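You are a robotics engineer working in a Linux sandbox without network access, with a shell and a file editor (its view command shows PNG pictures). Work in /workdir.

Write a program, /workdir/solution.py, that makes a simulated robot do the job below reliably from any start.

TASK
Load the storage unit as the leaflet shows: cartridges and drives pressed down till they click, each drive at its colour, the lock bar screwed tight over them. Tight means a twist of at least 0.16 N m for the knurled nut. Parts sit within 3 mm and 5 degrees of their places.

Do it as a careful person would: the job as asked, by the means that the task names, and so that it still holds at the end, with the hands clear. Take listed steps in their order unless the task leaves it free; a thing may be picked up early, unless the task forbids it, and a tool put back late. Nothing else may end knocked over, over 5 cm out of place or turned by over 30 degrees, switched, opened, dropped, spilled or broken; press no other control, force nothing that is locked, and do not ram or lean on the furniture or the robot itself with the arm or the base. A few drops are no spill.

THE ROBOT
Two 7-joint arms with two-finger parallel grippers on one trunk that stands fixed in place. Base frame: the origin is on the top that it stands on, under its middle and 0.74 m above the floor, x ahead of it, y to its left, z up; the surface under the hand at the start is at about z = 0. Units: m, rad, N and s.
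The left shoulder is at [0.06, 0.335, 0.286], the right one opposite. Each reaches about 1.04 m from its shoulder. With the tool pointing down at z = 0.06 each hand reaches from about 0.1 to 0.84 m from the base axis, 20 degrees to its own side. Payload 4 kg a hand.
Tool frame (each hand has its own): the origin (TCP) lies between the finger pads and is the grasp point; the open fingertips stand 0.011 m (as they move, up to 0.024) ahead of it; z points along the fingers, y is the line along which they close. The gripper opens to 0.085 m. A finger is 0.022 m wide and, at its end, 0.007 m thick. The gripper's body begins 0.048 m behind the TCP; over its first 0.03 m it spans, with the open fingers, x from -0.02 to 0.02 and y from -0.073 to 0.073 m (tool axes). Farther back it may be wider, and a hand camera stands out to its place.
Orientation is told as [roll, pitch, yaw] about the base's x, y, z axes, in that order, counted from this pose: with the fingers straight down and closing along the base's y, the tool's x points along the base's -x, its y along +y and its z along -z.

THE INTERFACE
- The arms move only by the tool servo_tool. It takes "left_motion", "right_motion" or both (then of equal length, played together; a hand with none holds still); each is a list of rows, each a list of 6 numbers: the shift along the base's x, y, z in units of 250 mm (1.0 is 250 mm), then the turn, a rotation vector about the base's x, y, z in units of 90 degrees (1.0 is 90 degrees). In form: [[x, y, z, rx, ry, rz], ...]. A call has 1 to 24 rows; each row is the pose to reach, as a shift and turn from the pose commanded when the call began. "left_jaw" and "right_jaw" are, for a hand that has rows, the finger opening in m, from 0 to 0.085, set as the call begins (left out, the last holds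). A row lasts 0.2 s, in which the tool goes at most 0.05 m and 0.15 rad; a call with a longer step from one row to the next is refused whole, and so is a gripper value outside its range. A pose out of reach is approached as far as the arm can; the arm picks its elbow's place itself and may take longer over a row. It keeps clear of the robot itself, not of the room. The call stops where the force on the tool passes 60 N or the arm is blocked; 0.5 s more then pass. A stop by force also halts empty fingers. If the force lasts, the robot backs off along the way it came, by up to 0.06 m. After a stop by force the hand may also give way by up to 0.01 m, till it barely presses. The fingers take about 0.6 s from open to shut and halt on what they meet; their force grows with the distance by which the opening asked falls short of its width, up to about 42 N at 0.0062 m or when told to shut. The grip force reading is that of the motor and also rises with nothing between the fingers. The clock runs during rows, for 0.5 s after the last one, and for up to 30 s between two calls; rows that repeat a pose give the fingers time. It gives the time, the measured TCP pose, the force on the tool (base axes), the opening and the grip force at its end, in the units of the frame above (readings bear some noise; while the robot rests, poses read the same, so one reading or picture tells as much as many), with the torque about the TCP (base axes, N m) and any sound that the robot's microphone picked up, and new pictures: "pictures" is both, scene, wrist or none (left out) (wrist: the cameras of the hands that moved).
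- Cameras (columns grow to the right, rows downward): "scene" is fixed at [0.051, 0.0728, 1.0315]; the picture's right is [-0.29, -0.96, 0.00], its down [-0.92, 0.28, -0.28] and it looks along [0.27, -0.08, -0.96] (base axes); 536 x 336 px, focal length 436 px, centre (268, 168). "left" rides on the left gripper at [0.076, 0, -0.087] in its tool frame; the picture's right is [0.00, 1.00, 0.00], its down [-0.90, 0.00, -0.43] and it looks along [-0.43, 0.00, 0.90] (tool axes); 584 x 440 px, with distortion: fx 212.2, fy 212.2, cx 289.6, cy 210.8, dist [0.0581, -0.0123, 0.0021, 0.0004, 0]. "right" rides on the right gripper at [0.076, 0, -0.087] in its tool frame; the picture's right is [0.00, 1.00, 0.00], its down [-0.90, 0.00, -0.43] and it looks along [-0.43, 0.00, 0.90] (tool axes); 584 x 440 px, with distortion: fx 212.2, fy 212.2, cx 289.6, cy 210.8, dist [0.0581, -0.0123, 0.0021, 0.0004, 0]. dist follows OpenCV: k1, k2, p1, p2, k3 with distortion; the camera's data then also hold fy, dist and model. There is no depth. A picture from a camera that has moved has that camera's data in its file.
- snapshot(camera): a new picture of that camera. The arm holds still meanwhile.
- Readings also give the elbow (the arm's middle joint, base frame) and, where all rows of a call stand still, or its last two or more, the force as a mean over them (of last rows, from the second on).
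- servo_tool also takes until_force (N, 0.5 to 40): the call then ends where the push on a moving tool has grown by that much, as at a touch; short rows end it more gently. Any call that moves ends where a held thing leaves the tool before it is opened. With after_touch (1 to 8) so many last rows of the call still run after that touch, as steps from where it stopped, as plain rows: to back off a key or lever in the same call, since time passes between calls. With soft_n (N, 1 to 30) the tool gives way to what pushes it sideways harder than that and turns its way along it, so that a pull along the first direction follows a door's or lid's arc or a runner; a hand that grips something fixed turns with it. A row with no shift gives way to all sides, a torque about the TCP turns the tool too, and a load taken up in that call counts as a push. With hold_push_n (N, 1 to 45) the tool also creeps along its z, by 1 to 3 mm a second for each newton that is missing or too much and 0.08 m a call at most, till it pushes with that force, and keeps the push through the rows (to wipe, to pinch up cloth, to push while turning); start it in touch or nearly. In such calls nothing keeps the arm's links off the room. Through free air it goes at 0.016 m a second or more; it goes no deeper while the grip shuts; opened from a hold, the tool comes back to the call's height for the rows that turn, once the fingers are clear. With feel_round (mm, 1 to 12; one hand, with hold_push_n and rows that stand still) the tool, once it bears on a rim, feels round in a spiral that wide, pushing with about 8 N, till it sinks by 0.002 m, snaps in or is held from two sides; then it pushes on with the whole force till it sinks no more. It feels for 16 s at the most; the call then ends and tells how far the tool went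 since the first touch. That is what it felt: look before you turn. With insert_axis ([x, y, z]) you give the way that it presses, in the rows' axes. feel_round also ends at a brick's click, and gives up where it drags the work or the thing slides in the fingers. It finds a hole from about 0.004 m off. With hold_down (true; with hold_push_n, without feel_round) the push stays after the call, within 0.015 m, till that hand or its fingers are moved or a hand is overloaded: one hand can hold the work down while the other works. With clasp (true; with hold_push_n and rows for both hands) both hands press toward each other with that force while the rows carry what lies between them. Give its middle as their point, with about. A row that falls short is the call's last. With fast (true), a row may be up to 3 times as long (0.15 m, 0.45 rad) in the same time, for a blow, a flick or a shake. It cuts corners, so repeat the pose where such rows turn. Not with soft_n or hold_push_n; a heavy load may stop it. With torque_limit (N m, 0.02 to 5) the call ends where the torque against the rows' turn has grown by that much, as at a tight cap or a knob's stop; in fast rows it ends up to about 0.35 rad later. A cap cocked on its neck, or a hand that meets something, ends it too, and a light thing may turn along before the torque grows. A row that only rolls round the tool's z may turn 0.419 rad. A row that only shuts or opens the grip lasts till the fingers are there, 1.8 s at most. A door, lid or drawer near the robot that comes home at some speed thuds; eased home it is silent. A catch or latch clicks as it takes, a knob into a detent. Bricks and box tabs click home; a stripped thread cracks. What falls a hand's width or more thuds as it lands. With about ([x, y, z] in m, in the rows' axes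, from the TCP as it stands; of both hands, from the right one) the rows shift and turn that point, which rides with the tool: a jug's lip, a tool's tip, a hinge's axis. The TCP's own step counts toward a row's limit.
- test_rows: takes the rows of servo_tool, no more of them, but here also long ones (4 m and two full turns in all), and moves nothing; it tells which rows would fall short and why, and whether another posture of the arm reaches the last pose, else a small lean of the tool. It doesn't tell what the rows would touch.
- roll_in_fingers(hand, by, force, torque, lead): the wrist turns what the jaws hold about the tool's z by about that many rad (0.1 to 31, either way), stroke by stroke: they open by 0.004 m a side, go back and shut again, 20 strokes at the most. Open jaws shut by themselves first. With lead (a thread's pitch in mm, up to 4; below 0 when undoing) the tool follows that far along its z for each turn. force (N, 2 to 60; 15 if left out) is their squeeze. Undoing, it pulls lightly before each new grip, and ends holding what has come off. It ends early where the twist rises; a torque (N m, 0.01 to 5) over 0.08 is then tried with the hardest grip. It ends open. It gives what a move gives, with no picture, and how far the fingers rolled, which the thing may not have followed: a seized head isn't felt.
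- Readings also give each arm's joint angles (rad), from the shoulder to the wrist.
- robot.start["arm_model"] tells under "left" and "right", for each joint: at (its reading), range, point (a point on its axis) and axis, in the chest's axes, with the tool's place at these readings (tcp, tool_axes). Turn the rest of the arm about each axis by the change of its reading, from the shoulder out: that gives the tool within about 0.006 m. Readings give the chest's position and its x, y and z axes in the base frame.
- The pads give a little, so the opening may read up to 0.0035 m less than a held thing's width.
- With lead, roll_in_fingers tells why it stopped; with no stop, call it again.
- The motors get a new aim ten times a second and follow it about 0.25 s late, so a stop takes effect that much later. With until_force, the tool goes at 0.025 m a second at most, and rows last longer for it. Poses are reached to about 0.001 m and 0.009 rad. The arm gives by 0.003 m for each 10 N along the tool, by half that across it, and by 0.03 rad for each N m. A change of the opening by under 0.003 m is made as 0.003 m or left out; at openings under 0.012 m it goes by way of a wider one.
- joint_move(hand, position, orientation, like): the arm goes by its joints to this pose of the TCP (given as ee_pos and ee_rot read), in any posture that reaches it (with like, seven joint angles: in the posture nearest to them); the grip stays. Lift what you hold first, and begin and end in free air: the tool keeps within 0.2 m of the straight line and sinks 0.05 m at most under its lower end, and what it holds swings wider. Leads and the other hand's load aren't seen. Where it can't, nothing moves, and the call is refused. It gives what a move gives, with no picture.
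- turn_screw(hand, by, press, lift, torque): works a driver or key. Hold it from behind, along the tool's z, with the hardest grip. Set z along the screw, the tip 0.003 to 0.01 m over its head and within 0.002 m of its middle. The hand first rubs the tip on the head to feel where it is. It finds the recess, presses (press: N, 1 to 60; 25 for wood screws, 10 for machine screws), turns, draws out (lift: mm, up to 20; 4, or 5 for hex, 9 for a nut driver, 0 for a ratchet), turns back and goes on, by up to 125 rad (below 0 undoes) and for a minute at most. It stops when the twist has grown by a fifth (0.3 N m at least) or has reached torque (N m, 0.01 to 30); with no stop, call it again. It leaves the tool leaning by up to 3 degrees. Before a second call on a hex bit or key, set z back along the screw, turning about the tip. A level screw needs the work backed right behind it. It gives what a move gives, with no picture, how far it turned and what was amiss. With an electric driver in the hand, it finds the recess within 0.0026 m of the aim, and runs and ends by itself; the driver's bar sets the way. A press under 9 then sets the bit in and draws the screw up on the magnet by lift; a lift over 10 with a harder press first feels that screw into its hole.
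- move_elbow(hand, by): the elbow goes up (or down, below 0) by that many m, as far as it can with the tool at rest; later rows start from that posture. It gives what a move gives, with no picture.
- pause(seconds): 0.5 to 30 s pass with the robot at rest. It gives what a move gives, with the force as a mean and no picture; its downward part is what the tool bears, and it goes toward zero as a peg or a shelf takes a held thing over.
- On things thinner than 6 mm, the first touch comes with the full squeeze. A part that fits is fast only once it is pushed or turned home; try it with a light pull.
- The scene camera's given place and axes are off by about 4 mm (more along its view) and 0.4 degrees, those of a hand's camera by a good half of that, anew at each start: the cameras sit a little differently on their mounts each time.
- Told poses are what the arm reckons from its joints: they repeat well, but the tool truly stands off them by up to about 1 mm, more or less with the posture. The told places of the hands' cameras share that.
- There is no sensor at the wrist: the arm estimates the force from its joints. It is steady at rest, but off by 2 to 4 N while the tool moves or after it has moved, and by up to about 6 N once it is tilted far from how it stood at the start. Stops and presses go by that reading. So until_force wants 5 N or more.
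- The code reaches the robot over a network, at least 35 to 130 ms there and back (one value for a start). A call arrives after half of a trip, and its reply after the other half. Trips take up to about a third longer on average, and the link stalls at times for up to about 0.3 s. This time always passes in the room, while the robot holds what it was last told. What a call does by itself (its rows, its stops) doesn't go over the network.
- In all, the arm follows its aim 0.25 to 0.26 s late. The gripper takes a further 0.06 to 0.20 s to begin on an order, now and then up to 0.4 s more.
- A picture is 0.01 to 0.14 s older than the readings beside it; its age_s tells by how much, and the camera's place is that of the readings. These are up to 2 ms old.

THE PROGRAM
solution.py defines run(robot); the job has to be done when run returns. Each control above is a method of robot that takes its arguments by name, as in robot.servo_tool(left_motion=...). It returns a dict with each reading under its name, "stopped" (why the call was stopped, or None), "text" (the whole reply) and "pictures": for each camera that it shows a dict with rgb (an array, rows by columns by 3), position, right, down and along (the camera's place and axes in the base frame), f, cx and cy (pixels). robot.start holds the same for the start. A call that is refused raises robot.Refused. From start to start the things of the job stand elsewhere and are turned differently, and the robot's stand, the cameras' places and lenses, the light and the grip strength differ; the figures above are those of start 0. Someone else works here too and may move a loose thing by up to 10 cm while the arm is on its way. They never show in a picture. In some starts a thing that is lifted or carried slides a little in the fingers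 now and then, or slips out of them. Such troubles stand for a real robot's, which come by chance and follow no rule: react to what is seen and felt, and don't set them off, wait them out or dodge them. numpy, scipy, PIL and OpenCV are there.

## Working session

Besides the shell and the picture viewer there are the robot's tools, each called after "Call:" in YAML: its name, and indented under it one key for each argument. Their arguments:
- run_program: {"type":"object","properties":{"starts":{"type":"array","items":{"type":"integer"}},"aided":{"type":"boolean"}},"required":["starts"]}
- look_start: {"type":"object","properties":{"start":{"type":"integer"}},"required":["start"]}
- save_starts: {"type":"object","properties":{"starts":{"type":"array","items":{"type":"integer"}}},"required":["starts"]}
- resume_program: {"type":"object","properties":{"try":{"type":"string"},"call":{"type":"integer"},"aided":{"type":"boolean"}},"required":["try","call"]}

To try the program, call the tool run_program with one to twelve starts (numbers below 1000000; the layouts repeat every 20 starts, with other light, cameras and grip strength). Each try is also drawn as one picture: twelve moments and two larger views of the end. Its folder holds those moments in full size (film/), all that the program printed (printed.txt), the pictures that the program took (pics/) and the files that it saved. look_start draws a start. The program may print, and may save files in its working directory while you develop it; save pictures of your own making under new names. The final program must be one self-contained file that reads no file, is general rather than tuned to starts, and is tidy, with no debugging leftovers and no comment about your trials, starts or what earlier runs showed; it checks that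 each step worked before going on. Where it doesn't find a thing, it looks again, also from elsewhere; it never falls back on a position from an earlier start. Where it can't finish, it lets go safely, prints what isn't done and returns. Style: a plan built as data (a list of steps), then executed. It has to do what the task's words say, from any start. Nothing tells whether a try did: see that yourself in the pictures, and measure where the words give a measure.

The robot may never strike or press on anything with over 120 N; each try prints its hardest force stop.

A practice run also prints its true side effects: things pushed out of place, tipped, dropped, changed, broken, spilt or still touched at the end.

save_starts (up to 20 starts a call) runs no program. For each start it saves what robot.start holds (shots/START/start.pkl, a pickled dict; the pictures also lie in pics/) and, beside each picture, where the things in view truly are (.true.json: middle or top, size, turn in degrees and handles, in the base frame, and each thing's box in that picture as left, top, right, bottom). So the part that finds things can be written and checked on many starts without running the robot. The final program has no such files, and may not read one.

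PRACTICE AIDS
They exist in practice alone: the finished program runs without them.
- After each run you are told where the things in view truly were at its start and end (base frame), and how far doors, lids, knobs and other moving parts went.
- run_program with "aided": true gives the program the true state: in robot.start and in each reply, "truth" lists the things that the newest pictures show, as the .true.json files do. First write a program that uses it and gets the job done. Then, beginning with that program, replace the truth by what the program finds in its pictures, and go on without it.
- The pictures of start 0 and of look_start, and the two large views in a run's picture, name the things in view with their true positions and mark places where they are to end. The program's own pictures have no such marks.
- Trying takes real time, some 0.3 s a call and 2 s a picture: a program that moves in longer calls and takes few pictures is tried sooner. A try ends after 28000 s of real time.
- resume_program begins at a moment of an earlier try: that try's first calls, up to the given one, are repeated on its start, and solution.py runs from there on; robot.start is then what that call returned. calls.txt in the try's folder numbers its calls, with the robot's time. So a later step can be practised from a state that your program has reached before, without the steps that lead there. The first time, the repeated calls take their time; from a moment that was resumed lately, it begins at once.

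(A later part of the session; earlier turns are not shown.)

Call:
run_program:
  starts: [164,165,166,167,168,169,170,171,172,173,174,175]
  aided: true

```text
start 164: the program ran to its end; ended at 1193 s after 514 calls; force stops 0; side effects: none; picture: runs/020_start164/film.png
truly, at the start (base frame, m): lock bar middle [0.28, -0.25, 0.02], turned -90.0 degrees; green drive caddy middle [0.355, 0.186, 0.064], turned -90.0 degrees; red drive caddy middle [0.355, 0.29, 0.064], turned -90.0 degrees; blue drive caddy middle [0.355, 0.134, 0.064], turned -90.0 degrees; yellow drive caddy middle [0.355, 0.238, 0.064], turned -90.0 degrees; fan cartridge middle [0.452, -0.133, 0.019], turned 70.0 degrees; power cartridge middle [0.39, -0.3, 0.058], turned -90.0 degrees; knurled nut middle [0.115, -0.023, 0.007], turned -165.0 degrees; knurled nut middle [0.23, 0.242, 0.013], turned -23.0 degrees; storage case middle [0.355, -0.03, 0.078], turned -90.0 degrees; storage unit leaflet middle [0.631, -0.008, 0.133], turned -90.0 degrees; beige job board middle [0.355, -0.03, 0.008], turned -90.0 degrees
truly, at the end (base frame, m): lock bar middle [0.356, -0.03, 0.138], turned -90.0 degrees; green drive caddy middle [0.355, 0.006, 0.074], turned -90.0 degrees; red drive caddy middle [0.355, -0.018, 0.074], turned -90.0 degrees; blue drive caddy middle [0.355, -0.042, 0.074], turned -90.0 degrees; yellow drive caddy middle [0.355, -0.066, 0.074], turned -90.0 degrees; fan cartridge middle [0.355, 0.062, 0.068], turned -90.0 degrees; power cartridge middle [0.355, -0.122, 0.068], turned -90.0 degrees; knurled nut middle [0.355, 0.03, 0.15], turned 80.0 degrees; knurled nut middle [0.355, -0.09, 0.15], turned 36.0 degrees
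1193s Done: every part is in its place, latched and screwed tight.

start 165: the program ran to its end; ended at 1638 s after 703 calls; force stops 0; side effects: none; picture: runs/020_start165/film.png
truly, at the start (base frame, m): lock bar middle [0.23, -0.3, 0.02], turned -90.0 degrees; green drive caddy middle [0.305, 0.136, 0.064], turned -90.0 degrees; red drive caddy middle [0.305, 0.24, 0.064], turned -90.0 degrees; blue drive caddy middle [0.305, 0.084, 0.064], turned -90.0 degrees; yellow drive caddy middle [0.305, 0.188, 0.064], turned -90.0 degrees; fan cartridge middle [0.398, -0.183, 0.019], turned -78.0 degrees; power cartridge middle [0.411, -0.326, 0.022], turned 78.0 degrees; knurled nut middle [0.135, 0.093, 0.009], turned 116.0 degrees; knurled nut middle [0.182, -0.142, 0.013], turned 178.0 degrees; storage unit leaflet middle [0.58, -0.08, 0.133], turned -90.0 degrees; storage case middle [0.305, -0.08, 0.078], turned -90.0 degrees; beige job board middle [0.305, -0.08, 0.008], turned -90.0 degrees
truly, at the end (base frame, m): lock bar middle [0.305, -0.079, 0.138], turned -90.0 degrees; green drive caddy middle [0.305, -0.044, 0.074], turned -90.0 degrees; red drive caddy middle [0.305, -0.068, 0.074], turned -90.0 degrees; blue drive caddy middle [0.305, -0.092, 0.074], turned -90.0 degrees; yellow drive caddy middle [0.305, -0.116, 0.074], turned -90.0 degrees; fan cartridge middle [0.305, 0.012, 0.068], turned 90.0 degrees; power cartridge middle [0.305, -0.172, 0.068], turned -90.0 degrees; knurled nut middle [0.305, -0.14, 0.15], turned 94.0 degrees; knurled nut middle [0.305, -0.02, 0.15], turned 129.0 degrees
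235s power: it slipped out of the fingers
327s power: it slipped out of the fingers
540s fan: it slipped out of the fingers
853s blue: it slipped out of the fingers
1638s Done: every part is in its place, latched and screwed tight.

start 166: the program ran to its end; ended at 1228 s after 513 calls; force stops 0; side effects: none; picture: runs/020_start166/film.png
truly, at the start (base frame, m): lock bar middle [0.23, -0.35, 0.02], turned -90.0 degrees; green drive caddy middle [0.305, 0.086, 0.064], turned -90.0 degrees; red drive caddy middle [0.305, 0.19, 0.064], turned -90.0 degrees; blue drive caddy middle [0.305, 0.034, 0.064], turned -90.0 degrees; yellow drive caddy middle [0.305, 0.138, 0.064], turned -90.0 degrees; fan cartridge middle [0.407, -0.254, 0.019], turned 113.0 degrees; power cartridge middle [0.373, -0.456, 0.022], turned 13.0 degrees; knurled nut middle [0.233, 0.083, 0.013], turned -130.0 degrees; knurled nut middle [0.137, 0.078, 0.01], turned 125.0 degrees; storage unit leaflet middle [0.58, -0.13, 0.133], turned -90.0 degrees; storage case middle [0.305, -0.13, 0.078], turned -90.0 degrees; beige job board middle [0.305, -0.13, 0.008], turned -90.0 degrees
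truly, at the end (base frame, m): lock bar middle [0.305, -0.13, 0.138], turned -90.0 degrees; green drive caddy middle [0.305, -0.094, 0.074], turned -90.0 degrees; red drive caddy middle [0.305, -0.118, 0.074], turned -90.0 degrees; blue drive caddy middle [0.305, -0.142, 0.074], turned -90.0 degrees; yellow drive caddy middle [0.305, -0.166, 0.074], turned -90.0 degrees; fan cartridge middle [0.305, -0.038, 0.068], turned 90.0 degrees; power cartridge middle [0.305, -0.222, 0.068], turned -90.0 degrees; knurled nut middle [0.305, -0.07, 0.15], turned 131.0 degrees; knurled nut middle [0.305, -0.19, 0.15], turned -6.0 degrees; storage case middle [0.305, -0.13, 0.078], turned -90.0 degrees; storage unit leaflet middle [0.58, -0.13, 0.133], turned -90.0 degrees
1228s Done: every part is in its place, latched and screwed tight.

start 167: the program ran to its end; ended at 1130 s after 479 calls; force stops 0; side effects: none; picture: runs/020_start167/film.png
truly, at the start (base frame, m): lock bar middle [0.28, -0.25, 0.02], turned -90.0 degrees; green drive caddy middle [0.355, 0.186, 0.064], turned -90.0 degrees; red drive caddy middle [0.355, 0.29, 0.064], turned -90.0 degrees; blue drive caddy middle [0.355, 0.134, 0.064], turned -90.0 degrees; yellow drive caddy middle [0.355, 0.238, 0.064], turned -90.0 degrees; fan cartridge middle [0.453, -0.14, 0.019], turned 71.0 degrees; power cartridge middle [0.39, -0.3, 0.058], turned -90.0 degrees; knurled nut middle [0.226, 0.013, 0.013], turned -54.0 degrees; knurled nut middle [0.15, -0.055, 0.007], turned 36.0 degrees; storage unit leaflet middle [0.63, -0.03, 0.133], turned -90.0 degrees; storage case middle [0.355, -0.03, 0.078], turned -90.0 degrees; beige job board middle [0.355, -0.03, 0.008], turned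 -90.0 degrees
truly, at the end (base frame, m): lock bar middle [0.356, -0.029, 0.138], turned -90.0 degrees; green drive caddy middle [0.355, 0.006, 0.074], turned -90.0 degrees; red drive caddy middle [0.355, -0.018, 0.074], turned -90.0 degrees; blue drive caddy middle [0.355, -0.042, 0.074], turned -90.0 degrees; yellow drive caddy middle [0.355, -0.066, 0.074], turned -90.0 degrees; fan cartridge middle [0.355, 0.062, 0.068], turned -90.0 degrees; power cartridge middle [0.355, -0.122, 0.068], turned -90.0 degrees; knurled nut middle [0.355, 0.03, 0.15], turned -103.0 degrees; knurled nut middle [0.355, -0.09, 0.15], turned 10.0 degrees
1130s Done: every part is in its place, latched and screwed tight.

start 168: the program ran to its end; ended at 1346 s after 588 calls; force stops 0; side effects: none; picture: runs/020_start168/film.png
truly, at the start (base frame, m): lock bar middle [0.23, -0.35, 0.02], turned -90.0 degrees; green drive caddy middle [0.305, 0.086, 0.064], turned -90.0 degrees; red drive caddy middle [0.305, 0.19, 0.064], turned -90.0 degrees; blue drive caddy middle [0.305, 0.034, 0.064], turned -90.0 degrees; yellow drive caddy middle [0.305, 0.138, 0.064], turned -90.0 degrees; fan cartridge middle [0.399, -0.245, 0.02], turned 49.0 degrees; power cartridge middle [0.394, -0.45, 0.022], turned -141.0 degrees; knurled nut middle [0.189, 0.203, 0.013], turned -95.0 degrees; knurled nut middle [0.172, -0.047, 0.013], turned 106.0 degrees; storage unit leaflet middle [0.58, -0.13, 0.133], turned -90.0 degrees; storage case middle [0.305, -0.13, 0.078], turned -90.0 degrees; beige job board middle [0.305, -0.13, 0.008], turned -90.0 degrees
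truly, at the end (base frame, m): lock bar middle [0.305, -0.13, 0.138], turned -90.0 degrees; green drive caddy middle [0.305, -0.094, 0.074], turned -90.0 degrees; red drive caddy middle [0.305, -0.118, 0.074], turned -90.0 degrees; blue drive caddy middle [0.305, -0.142, 0.074], turned -90.0 degrees; yellow drive caddy middle [0.305, -0.166, 0.074], turned -90.0 degrees; fan cartridge middle [0.305, -0.038, 0.068], turned 90.0 degrees; power cartridge middle [0.305, -0.222, 0.068], turned 90.0 degrees; knurled nut middle [0.305, -0.19, 0.15], turned -146.0 degrees; knurled nut middle [0.305, -0.07, 0.15], turned 82.0 degrees; storage case middle [0.305, -0.13, 0.078], turned -90.0 degrees; storage unit leaflet middle [0.58, -0.13, 0.133], turned -90.0 degrees
226s power: it slipped out of the fingers
431s fan: it slipped out of the fingers
1346s Done: every part is in its place, latched and screwed tight.

start 169: the program ran to its end; ended at 1111 s after 466 calls; force stops 0; side effects: none; picture: runs/020_start169/film.png
truly, at the start (base frame, m): lock bar middle [0.28, -0.25, 0.02], turned -90.0 degrees; green drive caddy middle [0.355, 0.186, 0.064], turned -90.0 degrees; red drive caddy middle [0.355, 0.29, 0.064], turned -90.0 degrees; blue drive caddy middle [0.355, 0.134, 0.064], turned -90.0 degrees; yellow drive caddy middle [0.355, 0.238, 0.064], turned -90.0 degrees; fan cartridge middle [0.39, -0.21, 0.058], turned -90.0 degrees; power cartridge middle [0.39, -0.3, 0.058], turned -90.0 degrees; knurled nut middle [0.212, 0.207, 0.013], turned -174.0 degrees; knurled nut middle [0.244, -0.074, 0.013], turned 36.0 degrees; storage unit leaflet middle [0.63, -0.03, 0.133], turned -90.0 degrees; storage case middle [0.355, -0.03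, 0.078], turned -90.0 degrees; beige job board middle [0.355, -0.03, 0.008], turned -90.0 degrees
truly, at the end (base frame, m): lock bar middle [0.355, -0.029, 0.138], turned -90.0 degrees; green drive caddy middle [0.355, 0.006, 0.074], turned -90.0 degrees; red drive caddy middle [0.355, -0.018, 0.074], turned -90.0 degrees; blue drive caddy middle [0.355, -0.042, 0.074], turned -90.0 degrees; yellow drive caddy middle [0.355, -0.066, 0.074], turned -90.0 degrees; fan cartridge middle [0.355, 0.062, 0.068], turned -90.0 degrees; power cartridge middle [0.355, -0.122, 0.068], turned -90.0 degrees; knurled nut middle [0.355, -0.09, 0.15], turned 148.0 degrees; knurled nut middle [0.355, 0.03, 0.15], turned -84.0 degrees
1111s Done: every part is in its place, latched and screwed tight.

start 170: the program ran to its end; ended at 1215 s after 514 calls; force stops 0; side effects: none; picture: runs/020_start170/film.png
truly, at the start (base frame, m): lock bar middle [0.28, -0.25, 0.02], turned -90.0 degrees; green drive caddy middle [0.355, 0.186, 0.064], turned -90.0 degrees; red drive caddy middle [0.355, 0.29, 0.064], turned -90.0 degrees; blue drive caddy middle [0.355, 0.134, 0.064], turned -90.0 degrees; yellow drive caddy middle [0.355, 0.238, 0.064], turned -90.0 degrees; fan cartridge middle [0.461, -0.177, 0.019], turned 94.0 degrees; power cartridge middle [0.39, -0.3, 0.058], turned -90.0 degrees; knurled nut middle [0.231, 0.0, 0.013], turned 133.0 degrees; knurled nut middle [0.212, -0.062, 0.013], turned 63.0 degrees; storage case middle [0.355, -0.03, 0.078], turned -90.0 degrees; storage unit leaflet middle [0.631, -0.058, 0.133], turned -90.0 degrees; beige job board middle [0.355, -0.03, 0.008], turned -90.0 degrees
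truly, at the end (base frame, m): lock bar middle [0.355, -0.029, 0.138], turned -90.0 degrees; green drive caddy middle [0.355, 0.006, 0.074], turned -90.0 degrees; red drive caddy middle [0.355, -0.018, 0.074], turned -90.0 degrees; blue drive caddy middle [0.355, -0.042, 0.074], turned -90.0 degrees; yellow drive caddy middle [0.355, -0.066, 0.074], turned -90.0 degrees; fan cartridge middle [0.355, 0.062, 0.068], turned 90.0 degrees; power cartridge middle [0.355, -0.122, 0.068], turned -90.0 degrees; knurled nut middle [0.355, -0.09, 0.15], turned 120.0 degrees; knurled nut middle [0.355, 0.03, 0.15], turned 38.0 degrees
1215s Done: every part is in its place, latched and screwed tight.

start 171: the program ran to its end; ended at 1203 s after 526 calls; force stops 0; side effects: none; picture: runs/020_start171/film.png
truly, at the start (base frame, m): lock bar middle [0.23, -0.3, 0.02], turned -90.0 degrees; green drive caddy middle [0.305, 0.136, 0.064], turned -90.0 degrees; red drive caddy middle [0.305, 0.24, 0.064], turned -90.0 degrees; blue drive caddy middle [0.305, 0.084, 0.064], turned -90.0 degrees; yellow drive caddy middle [0.305, 0.188, 0.064], turned -90.0 degrees; fan cartridge middle [0.414, -0.164, 0.019], turned 12.0 degrees; power cartridge middle [0.34, -0.35, 0.058], turned -90.0 degrees; knurled nut middle [0.133, -0.089, 0.007], turned -177.0 degrees; knurled nut middle [0.2, -0.001, 0.013], turned -38.0 degrees; storage case middle [0.305, -0.08, 0.078], turned -90.0 degrees; storage unit leaflet middle [0.58, -0.08, 0.133], turned -90.0 degrees; beige job board middle [0.305, -0.08, 0.008], turned -90.0 degrees
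truly, at the end (base frame, m): lock bar middle [0.305, -0.08, 0.138], turned -90.0 degrees; green drive caddy middle [0.305, -0.044, 0.074], turned -90.0 degrees; red drive caddy middle [0.305, -0.068, 0.074], turned -90.0 degrees; blue drive caddy middle [0.305, -0.092, 0.074], turned -90.0 degrees; yellow drive caddy middle [0.305, -0.116, 0.074], turned -90.0 degrees; fan cartridge middle [0.305, 0.012, 0.068], turned -90.0 degrees; power cartridge middle [0.305, -0.172, 0.068], turned -90.0 degrees; knurled nut middle [0.305, -0.02, 0.15], turned -179.0 degrees; knurled nut middle [0.305, -0.14, 0.15], turned -159.0 degrees
1203s Done: every part is in its place, latched and screwed tight.

start 172: the program ran to its end; ended at 1348 s after 583 calls; force stops 0; side effects: none; picture: runs/020_start172/film.png
truly, at the start (base frame, m): lock bar middle [0.23, -0.2, 0.02], turned -90.0 degrees; green drive caddy middle [0.305, 0.236, 0.064], turned -90.0 degrees; red drive caddy middle [0.305, 0.34, 0.064], turned -90.0 degrees; blue drive caddy middle [0.305, 0.184, 0.064], turned -90.0 degrees; yellow drive caddy middle [0.305, 0.288, 0.064], turned -90.0 degrees; fan cartridge middle [0.418, -0.15, 0.019], turned 92.0 degrees; power cartridge middle [0.331, -0.309, 0.022], turned 15.0 degrees; knurled nut middle [0.151, 0.096, 0.013], turned 138.0 degrees; knurled nut middle [0.14, 0.273, 0.011], turned -123.0 degrees; storage case middle [0.305, 0.02, 0.078], turned -90.0 degrees; storage unit leaflet middle [0.58, 0.02, 0.133], turned -90.0 degrees; beige job board middle [0.305, 0.02, 0.008], turned -90.0 degrees
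truly, at the end (base frame, m): lock bar middle [0.305, 0.02, 0.138], turned -90.0 degrees; green drive caddy middle [0.305, 0.056, 0.074], turned -90.0 degrees; red drive caddy middle [0.305, 0.032, 0.074], turned -90.0 degrees; blue drive caddy middle [0.305, 0.008, 0.074], turned -90.0 degrees; yellow drive caddy middle [0.305, -0.016, 0.074], turned -90.0 degrees; fan cartridge middle [0.305, 0.112, 0.068], turned -90.0 degrees; power cartridge middle [0.305, -0.072, 0.068], turned 90.0 degrees; knurled nut middle [0.305, 0.08, 0.15], turned 125.0 degrees; knurled nut middle [0.305, -0.04, 0.15], turned -56.0 degrees
207s power: it slipped out of the fingers
1348s Done: every part is in its place, latched and screwed tight.

start 173: the program ran to its end; ended at 1155 s after 491 calls; force stops 0; side effects: none; picture: runs/020_start173/film.png
truly, at the start (base frame, m): lock bar middle [0.28, -0.25, 0.02], turned -90.0 degrees; green drive caddy middle [0.355, 0.186, 0.064], turned -90.0 degrees; red drive caddy middle [0.355, 0.29, 0.064], turned -90.0 degrees; blue drive caddy middle [0.355, 0.134, 0.064], turned -90.0 degrees; yellow drive caddy middle [0.355, 0.238, 0.064], turned -90.0 degrees; fan cartridge middle [0.455, -0.1, 0.019], turned 69.0 degrees; power cartridge middle [0.39, -0.3, 0.058], turned -90.0 degrees; knurled nut middle [0.261, 0.133, 0.013], turned -142.0 degrees; knurled nut middle [0.121, 0.111, 0.007], turned -14.0 degrees; storage case middle [0.355, -0.03, 0.078], turned -90.0 degrees; storage unit leaflet middle [0.63, -0.03, 0.133], turned -90.0 degrees; beige job board middle [0.355, -0.03, 0.008], turned -90.0 degrees
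truly, at the end (base frame, m): lock bar middle [0.355, -0.029, 0.138], turned -90.0 degrees; green drive caddy middle [0.355, 0.006, 0.074], turned -90.0 degrees; red drive caddy middle [0.355, -0.018, 0.074], turned -90.0 degrees; blue drive caddy middle [0.355, -0.042, 0.074], turned -90.0 degrees; yellow drive caddy middle [0.355, -0.066, 0.074], turned -90.0 degrees; fan cartridge middle [0.355, 0.062, 0.068], turned -90.0 degrees; power cartridge middle [0.355, -0.122, 0.068], turned -90.0 degrees; knurled nut middle [0.355, 0.03, 0.15], turned -178.0 degrees; knurled nut middle [0.355, -0.09, 0.15], turned -58.0 degrees
1155s Done: every part is in its place, latched and screwed tight.

start 174: the program ran to its end; ended at 1231 s after 526 calls; force stops 0; side effects: none; picture: runs/020_start174/film.png
truly, at the start (base frame, m): lock bar middle [0.28, -0.3, 0.02], turned -90.0 degrees; green drive caddy middle [0.355, 0.136, 0.064], turned -90.0 degrees; red drive caddy middle [0.355, 0.24, 0.064], turned -90.0 degrees; blue drive caddy middle [0.355, 0.084, 0.064], turned -90.0 degrees; yellow drive caddy middle [0.355, 0.188, 0.064], turned -90.0 degrees; fan cartridge middle [0.357, -0.225, 0.058], turned 88.0 degrees; power cartridge middle [0.455, -0.328, 0.022], turned -134.0 degrees; knurled nut middle [0.122, -0.089, 0.007], turned 110.0 degrees; knurled nut middle [0.18, 0.055, 0.007], turned -45.0 degrees; storage case middle [0.355, -0.08, 0.078], turned -90.0 degrees; storage unit leaflet middle [0.63, -0.08, 0.133], turned -90.0 degrees; beige job board middle [0.355, -0.08, 0.008], turned -90.0 degrees
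truly, at the end (base frame, m): lock bar middle [0.355, -0.079, 0.138], turned -90.0 degrees; green drive caddy middle [0.355, -0.044, 0.074], turned -90.0 degrees; red drive caddy middle [0.355, -0.068, 0.074], turned -90.0 degrees; blue drive caddy middle [0.355, -0.092, 0.074], turned -90.0 degrees; yellow drive caddy middle [0.355, -0.116, 0.074], turned -90.0 degrees; fan cartridge middle [0.355, 0.012, 0.068], turned 90.0 degrees; power cartridge middle [0.355, -0.172, 0.068], turned 90.0 degrees; knurled nut middle [0.355, -0.14, 0.15], turned 77.0 degrees; knurled nut middle [0.355, -0.02, 0.15], turned -69.0 degrees; storage case middle [0.355, -0.08, 0.078], turned -90.0 degrees
1230s Done: every part is in its place, latched and screwed tight.

start 175: the program ran to its end; ended at 1213 s after 487 calls; force stops 0; side effects: none; picture: runs/020_start175/film.png
truly, at the start (base frame, m): lock bar middle [0.28, -0.35, 0.02], turned -90.0 degrees; green drive caddy middle [0.355, 0.086, 0.064], turned -90.0 degrees; red drive caddy middle [0.355, 0.19, 0.064], turned -90.0 degrees; blue drive caddy middle [0.355, 0.034, 0.064], turned -90.0 degrees; yellow drive caddy middle [0.355, 0.138, 0.064], turned -90.0 degrees; fan cartridge middle [0.446, -0.334, 0.058], turned 142.0 degrees; power cartridge middle [0.398, -0.458, 0.022], turned 6.0 degrees; knurled nut middle [0.19, -0.048, 0.011], turned 91.0 degrees; knurled nut middle [0.238, -0.273, 0.013], turned 163.0 degrees; storage unit leaflet middle [0.63, -0.13, 0.133], turned -90.0 degrees; storage case middle [0.355, -0.13, 0.078], turned -90.0 degrees; beige job board middle [0.355, -0.13, 0.008], turned -90.0 degrees
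truly, at the end (base frame, m): lock bar middle [0.355, -0.13, 0.138], turned -90.0 degrees; green drive caddy middle [0.355, -0.094, 0.074], turned -90.0 degrees; red drive caddy middle [0.355, -0.118, 0.074], turned -90.0 degrees; blue drive caddy middle [0.355, -0.142, 0.074], turned -90.0 degrees; yellow drive caddy middle [0.355, -0.166, 0.074], turned -90.0 degrees; fan cartridge middle [0.355, -0.038, 0.068], turned 90.0 degrees; power cartridge middle [0.355, -0.222, 0.068], turned -90.0 degrees; knurled nut middle [0.355, -0.19, 0.15], turned -23.0 degrees; knurled nut middle [0.355, -0.07, 0.15], turned 38.0 degrees; storage case middle [0.355, -0.13, 0.078], turned -90.0 degrees; beige job board middle [0.355, -0.13, 0.008], turned -90.0 degrees
1212s Done: every part is in its place, latched and screwed tight.
```

View /workdir/runs/020_start165/film.png

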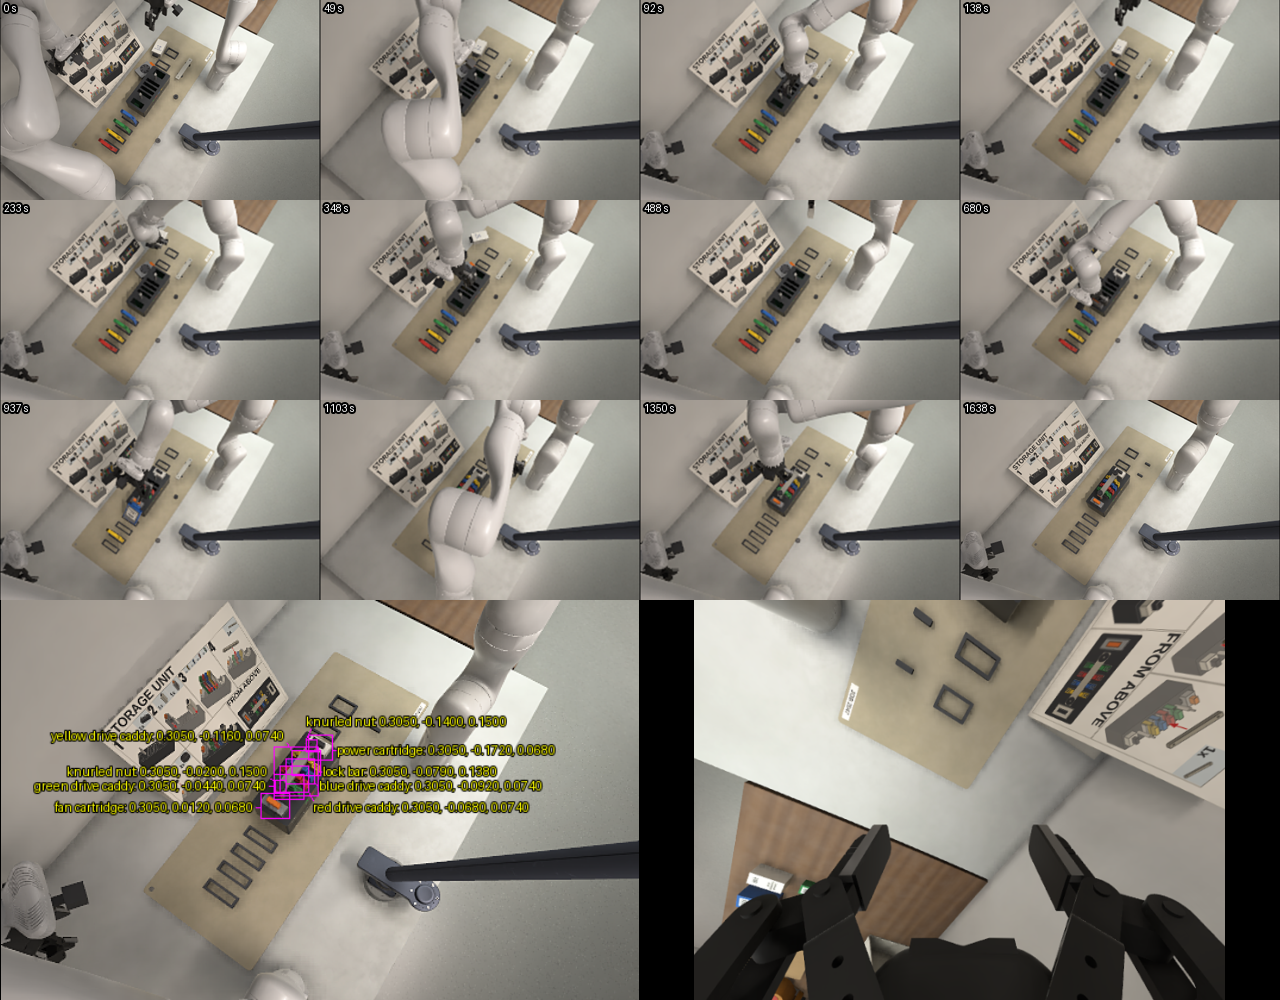

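```bash
cd /workdir; cp solution.py tmp/sol_v4_dev.py; grep -h " roll " runs/020_start16[45]/log.txt | cut -c1-260; grep -h cpu runs/020*/log.txt | awk '{printf "%s ", $NF}'; echo; for n in power fan green red blue yellow bar "nut 1" "nut 2"; do for f in runs/020*/log.txt; do grep "in place $n" $f | tail -1; done | sed -E 's/.*\[[^ ]+ [^ ]+ ([^]]+)\]/\1/' | awk -v n="$n" 'BEGIN{a=9;b=9}{z=($1<0?-$1:$1); if(z>Z)Z=z; if($3<a)a=$3; if($4<b)b=$4} END{print n,"max|z|",Z,"min support",a,"min identity",b}'; done;  grep -E "STOP|elbow|TEST|refused|shoved|SHORT|felt|pressed 40" runs/020*/log.txt | grep -v "left the tool" | sed 's/runs.020_start//; s/.log.txt//' | cut -c1-200
```

```text
735s c390 p62 roll 15.0 None [-0.133 0.119 -2.3] [1.1 0.518 0.408 1.7 -0.250 1.0 -1.5] [0.100 -0.040 -0.150] 
798s c392 p62 roll 14.5 None [0.367 -0.181 -2.5] [1.5 0.681 1.0 1.7 -0.646 1.2 -3.1] [0.210 -0.100 -0.080] 
858s c395 p62 roll 8.6 the twist at the wrist rose to the torque asked for [-0.133 -0.481 -0.825] [1.2 0.525 0.534 1.7 -0.318 1.0 -1.8] [0.000 -0.050 -0.050] 
870s c397 p62 roll 0.017 the twist at the wrist rose to the torque asked for [-0.133 -0.581 0.175] [1.2 0.527 0.553 1.7 -0.328 1.0 -1.9] [0.100 -0.200 -0.110] 
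1007s c439 p68 roll 15.0 None [-0.677 0.331 -2.2] [1.2 0.386 0.721 2.0 -0.333 0.908 -1.2] [-0.220 0.260 0.000] 
1072s c443 p68 roll 15.0 None [-0.377 0.031 -0.798] [1.6 0.764 1.5 2.0 -0.819 1.2 -3.1] [0.020 0.000 -0.100] 
1132s c445 p68 roll 8.1 the twist at the wrist rose to the torque asked for [-0.277 -0.269 -1.1] [1.3 0.403 0.803 2.0 -0.368 0.925 -1.5] [0.000 -0.030 0.060] 
1144s c447 p68 roll 0.035 the twist at the wrist rose to the torque asked for [-0.477 0.231 -0.198] [1.3 0.403 0.815 2.0 -0.372 0.929 -1.6] [-0.010 0.030 0.140] 
1217s c560 p96 roll 15.0 None [-0.111 -0.495 -2.1] [1.3 0.414 0.588 1.9 -0.293 0.946 -1.4] [-0.010 0.210 0.020] 
1281s c562 p96 roll 14.7 None [0.589 -0.795 -0.939] [1.7 0.689 1.3 1.9 -0.749 1.2 -3.1] [0.160 0.020 0.030] 
1334s c564 p96 roll 8.5 the twist at the wrist rose to the torque asked for [-0.011 -0.895 -0.239] [1.4 0.421 0.695 1.9 -0.349 0.951 -1.7] [-0.120 0.100 -0.030] 
1347s c566 p96 roll 0.017 the twist at the wrist rose to the torque asked for [-0.011 -1.4 -0.239] [1.4 0.419 0.707 1.9 -0.353 0.944 -1.8] [-0.090 0.020 -0.070] 
1457s c601 p101 roll 15.0 None [0.570 -0.834 -1.6] [1.4 0.267 0.911 2.1 -0.272 0.852 -1.2] [-0.140 0.140 -0.040] 
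1521s c603 p101 roll 15.0 None [0.070 -0.334 -1.9] [1.7 0.628 1.6 2.2 -0.709 1.1 -3.1] [-0.160 0.100 -0.020] 
1576s c607 p101 roll 7.8 the twist at the wrist rose to the torque asked for [0.370 -0.534 -1.5] [1.4 0.278 0.951 2.1 -0.298 0.859 -1.3] [-0.030 0.430 0.010] 
1588s c609 p101 roll 0.035 the twist at the wrist rose to the torque asked for [0.270 -0.934 0.524] [1.4 0.265 0.960 2.2 -0.293 0.857 -1.4] [-0.060 0.080 -0.070] 
88.2 122.8 92.0 59.5 94.1 51.2 60.5 69.5 101.9 51.8 80.3 101.1 
power max|z| 0.766 min support 0.688 min identity 0.717
fan max|z| 0.374 min support 0.797 min identity 0.873
green max|z| 0.773 min support 0.597 min identity 0.525
red max|z| 0.711 min support 0.684 min identity 0.822
blue max|z| 1.1 min support 0.729 min identity 0.588
yellow max|z| 1.3 min support 0.695 min identity 0.827
bar max|z| 0.561 min support 0.844 min identity 0.071
nut 1 max|z| 0.274 min support 0.823 min identity 0.665
nut 2 max|z| 0.298 min support 0.848 min identity 0.767
166:675s c354 p58 felt [0.286 -0.359 133.2] 
168:847s c452 p79 STOP stopped in row 3 (right hand): it sank and bears again, or is held from two sides; the commanded pose is now the measured one [0.305 -0.070 0.174] [0.167 -0.252 0.685] [-0.900 0
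168:848s c453 p79 felt [0.332 60.8 148.9] 
170:516s c273 p45 STOP stopped in row 3 (left hand): it sank and bears again, or is held from two sides; the commanded pose is now the measured one [0.355 -0.042 0.108] [0.234 0.154 0.627] [1.2 -0.500
170:517s c274 p45 felt [-0.411 -12.3 16.3] 
174:315s c152 p29 STOP stopped in row 3 (right hand): it sank and bears again, or is held from two sides; the commanded pose is now the measured one [0.356 0.013 0.123] [0.231 -0.184 0.642] [-0.800 1.
174:316s c153 p29 felt [0.067 94.1 30.8] 
175:508s c255 p43 STOP stopped in row 3 (right hand): it sank and bears again, or is held from two sides; the commanded pose is now the measured one [0.354 -0.143 0.109] [0.199 -0.249 0.675] [3.4 -0.2
175:509s c256 p43 felt [0.084 -12.1 16.7] 
175:946s c410 p63 felt [-0.095 -60.5 149.0] 
```

```bash
cd /workdir; ls; cat build.sh; wc -l src/*.py; ps aux | grep -v grep | grep -E "mem.log|sleep" | head
```

```text
build.sh
dev
log.txt
pics
runs
shots
solution.py
src
start0
tmp
#!/bin/sh
# joins the sources; extra files (experiments) may be given as arguments; with none, log lines are stripped
cd /workdir && python3 - "$@" <<'P'
import glob,sys,re
files=sorted(glob.glob('src/[a-z]_*.py'))+sys.argv[1:]
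text='\n\n\n'.join(open(f).read().strip('\n') for f in files)+'\n'
if len(sys.argv)==1: text=re.sub(r'(?m)^ *log\(.*\n','',text)
compile(text,'solution.py','exec')
open('solution.py','w').write(text)
P
   107 src/a_head.py
   345 src/b_shapes.py
   520 src/c_vision.py
   190 src/d_arm.py
    50 src/e_grips.py
   229 src/f_bench.py
   166 src/g_moves.py
   373 src/h_work.py
  1980 total
agent     2277  0.0  0.0   7696  3396 ?        S    17:08   0:00 sleep 30
```

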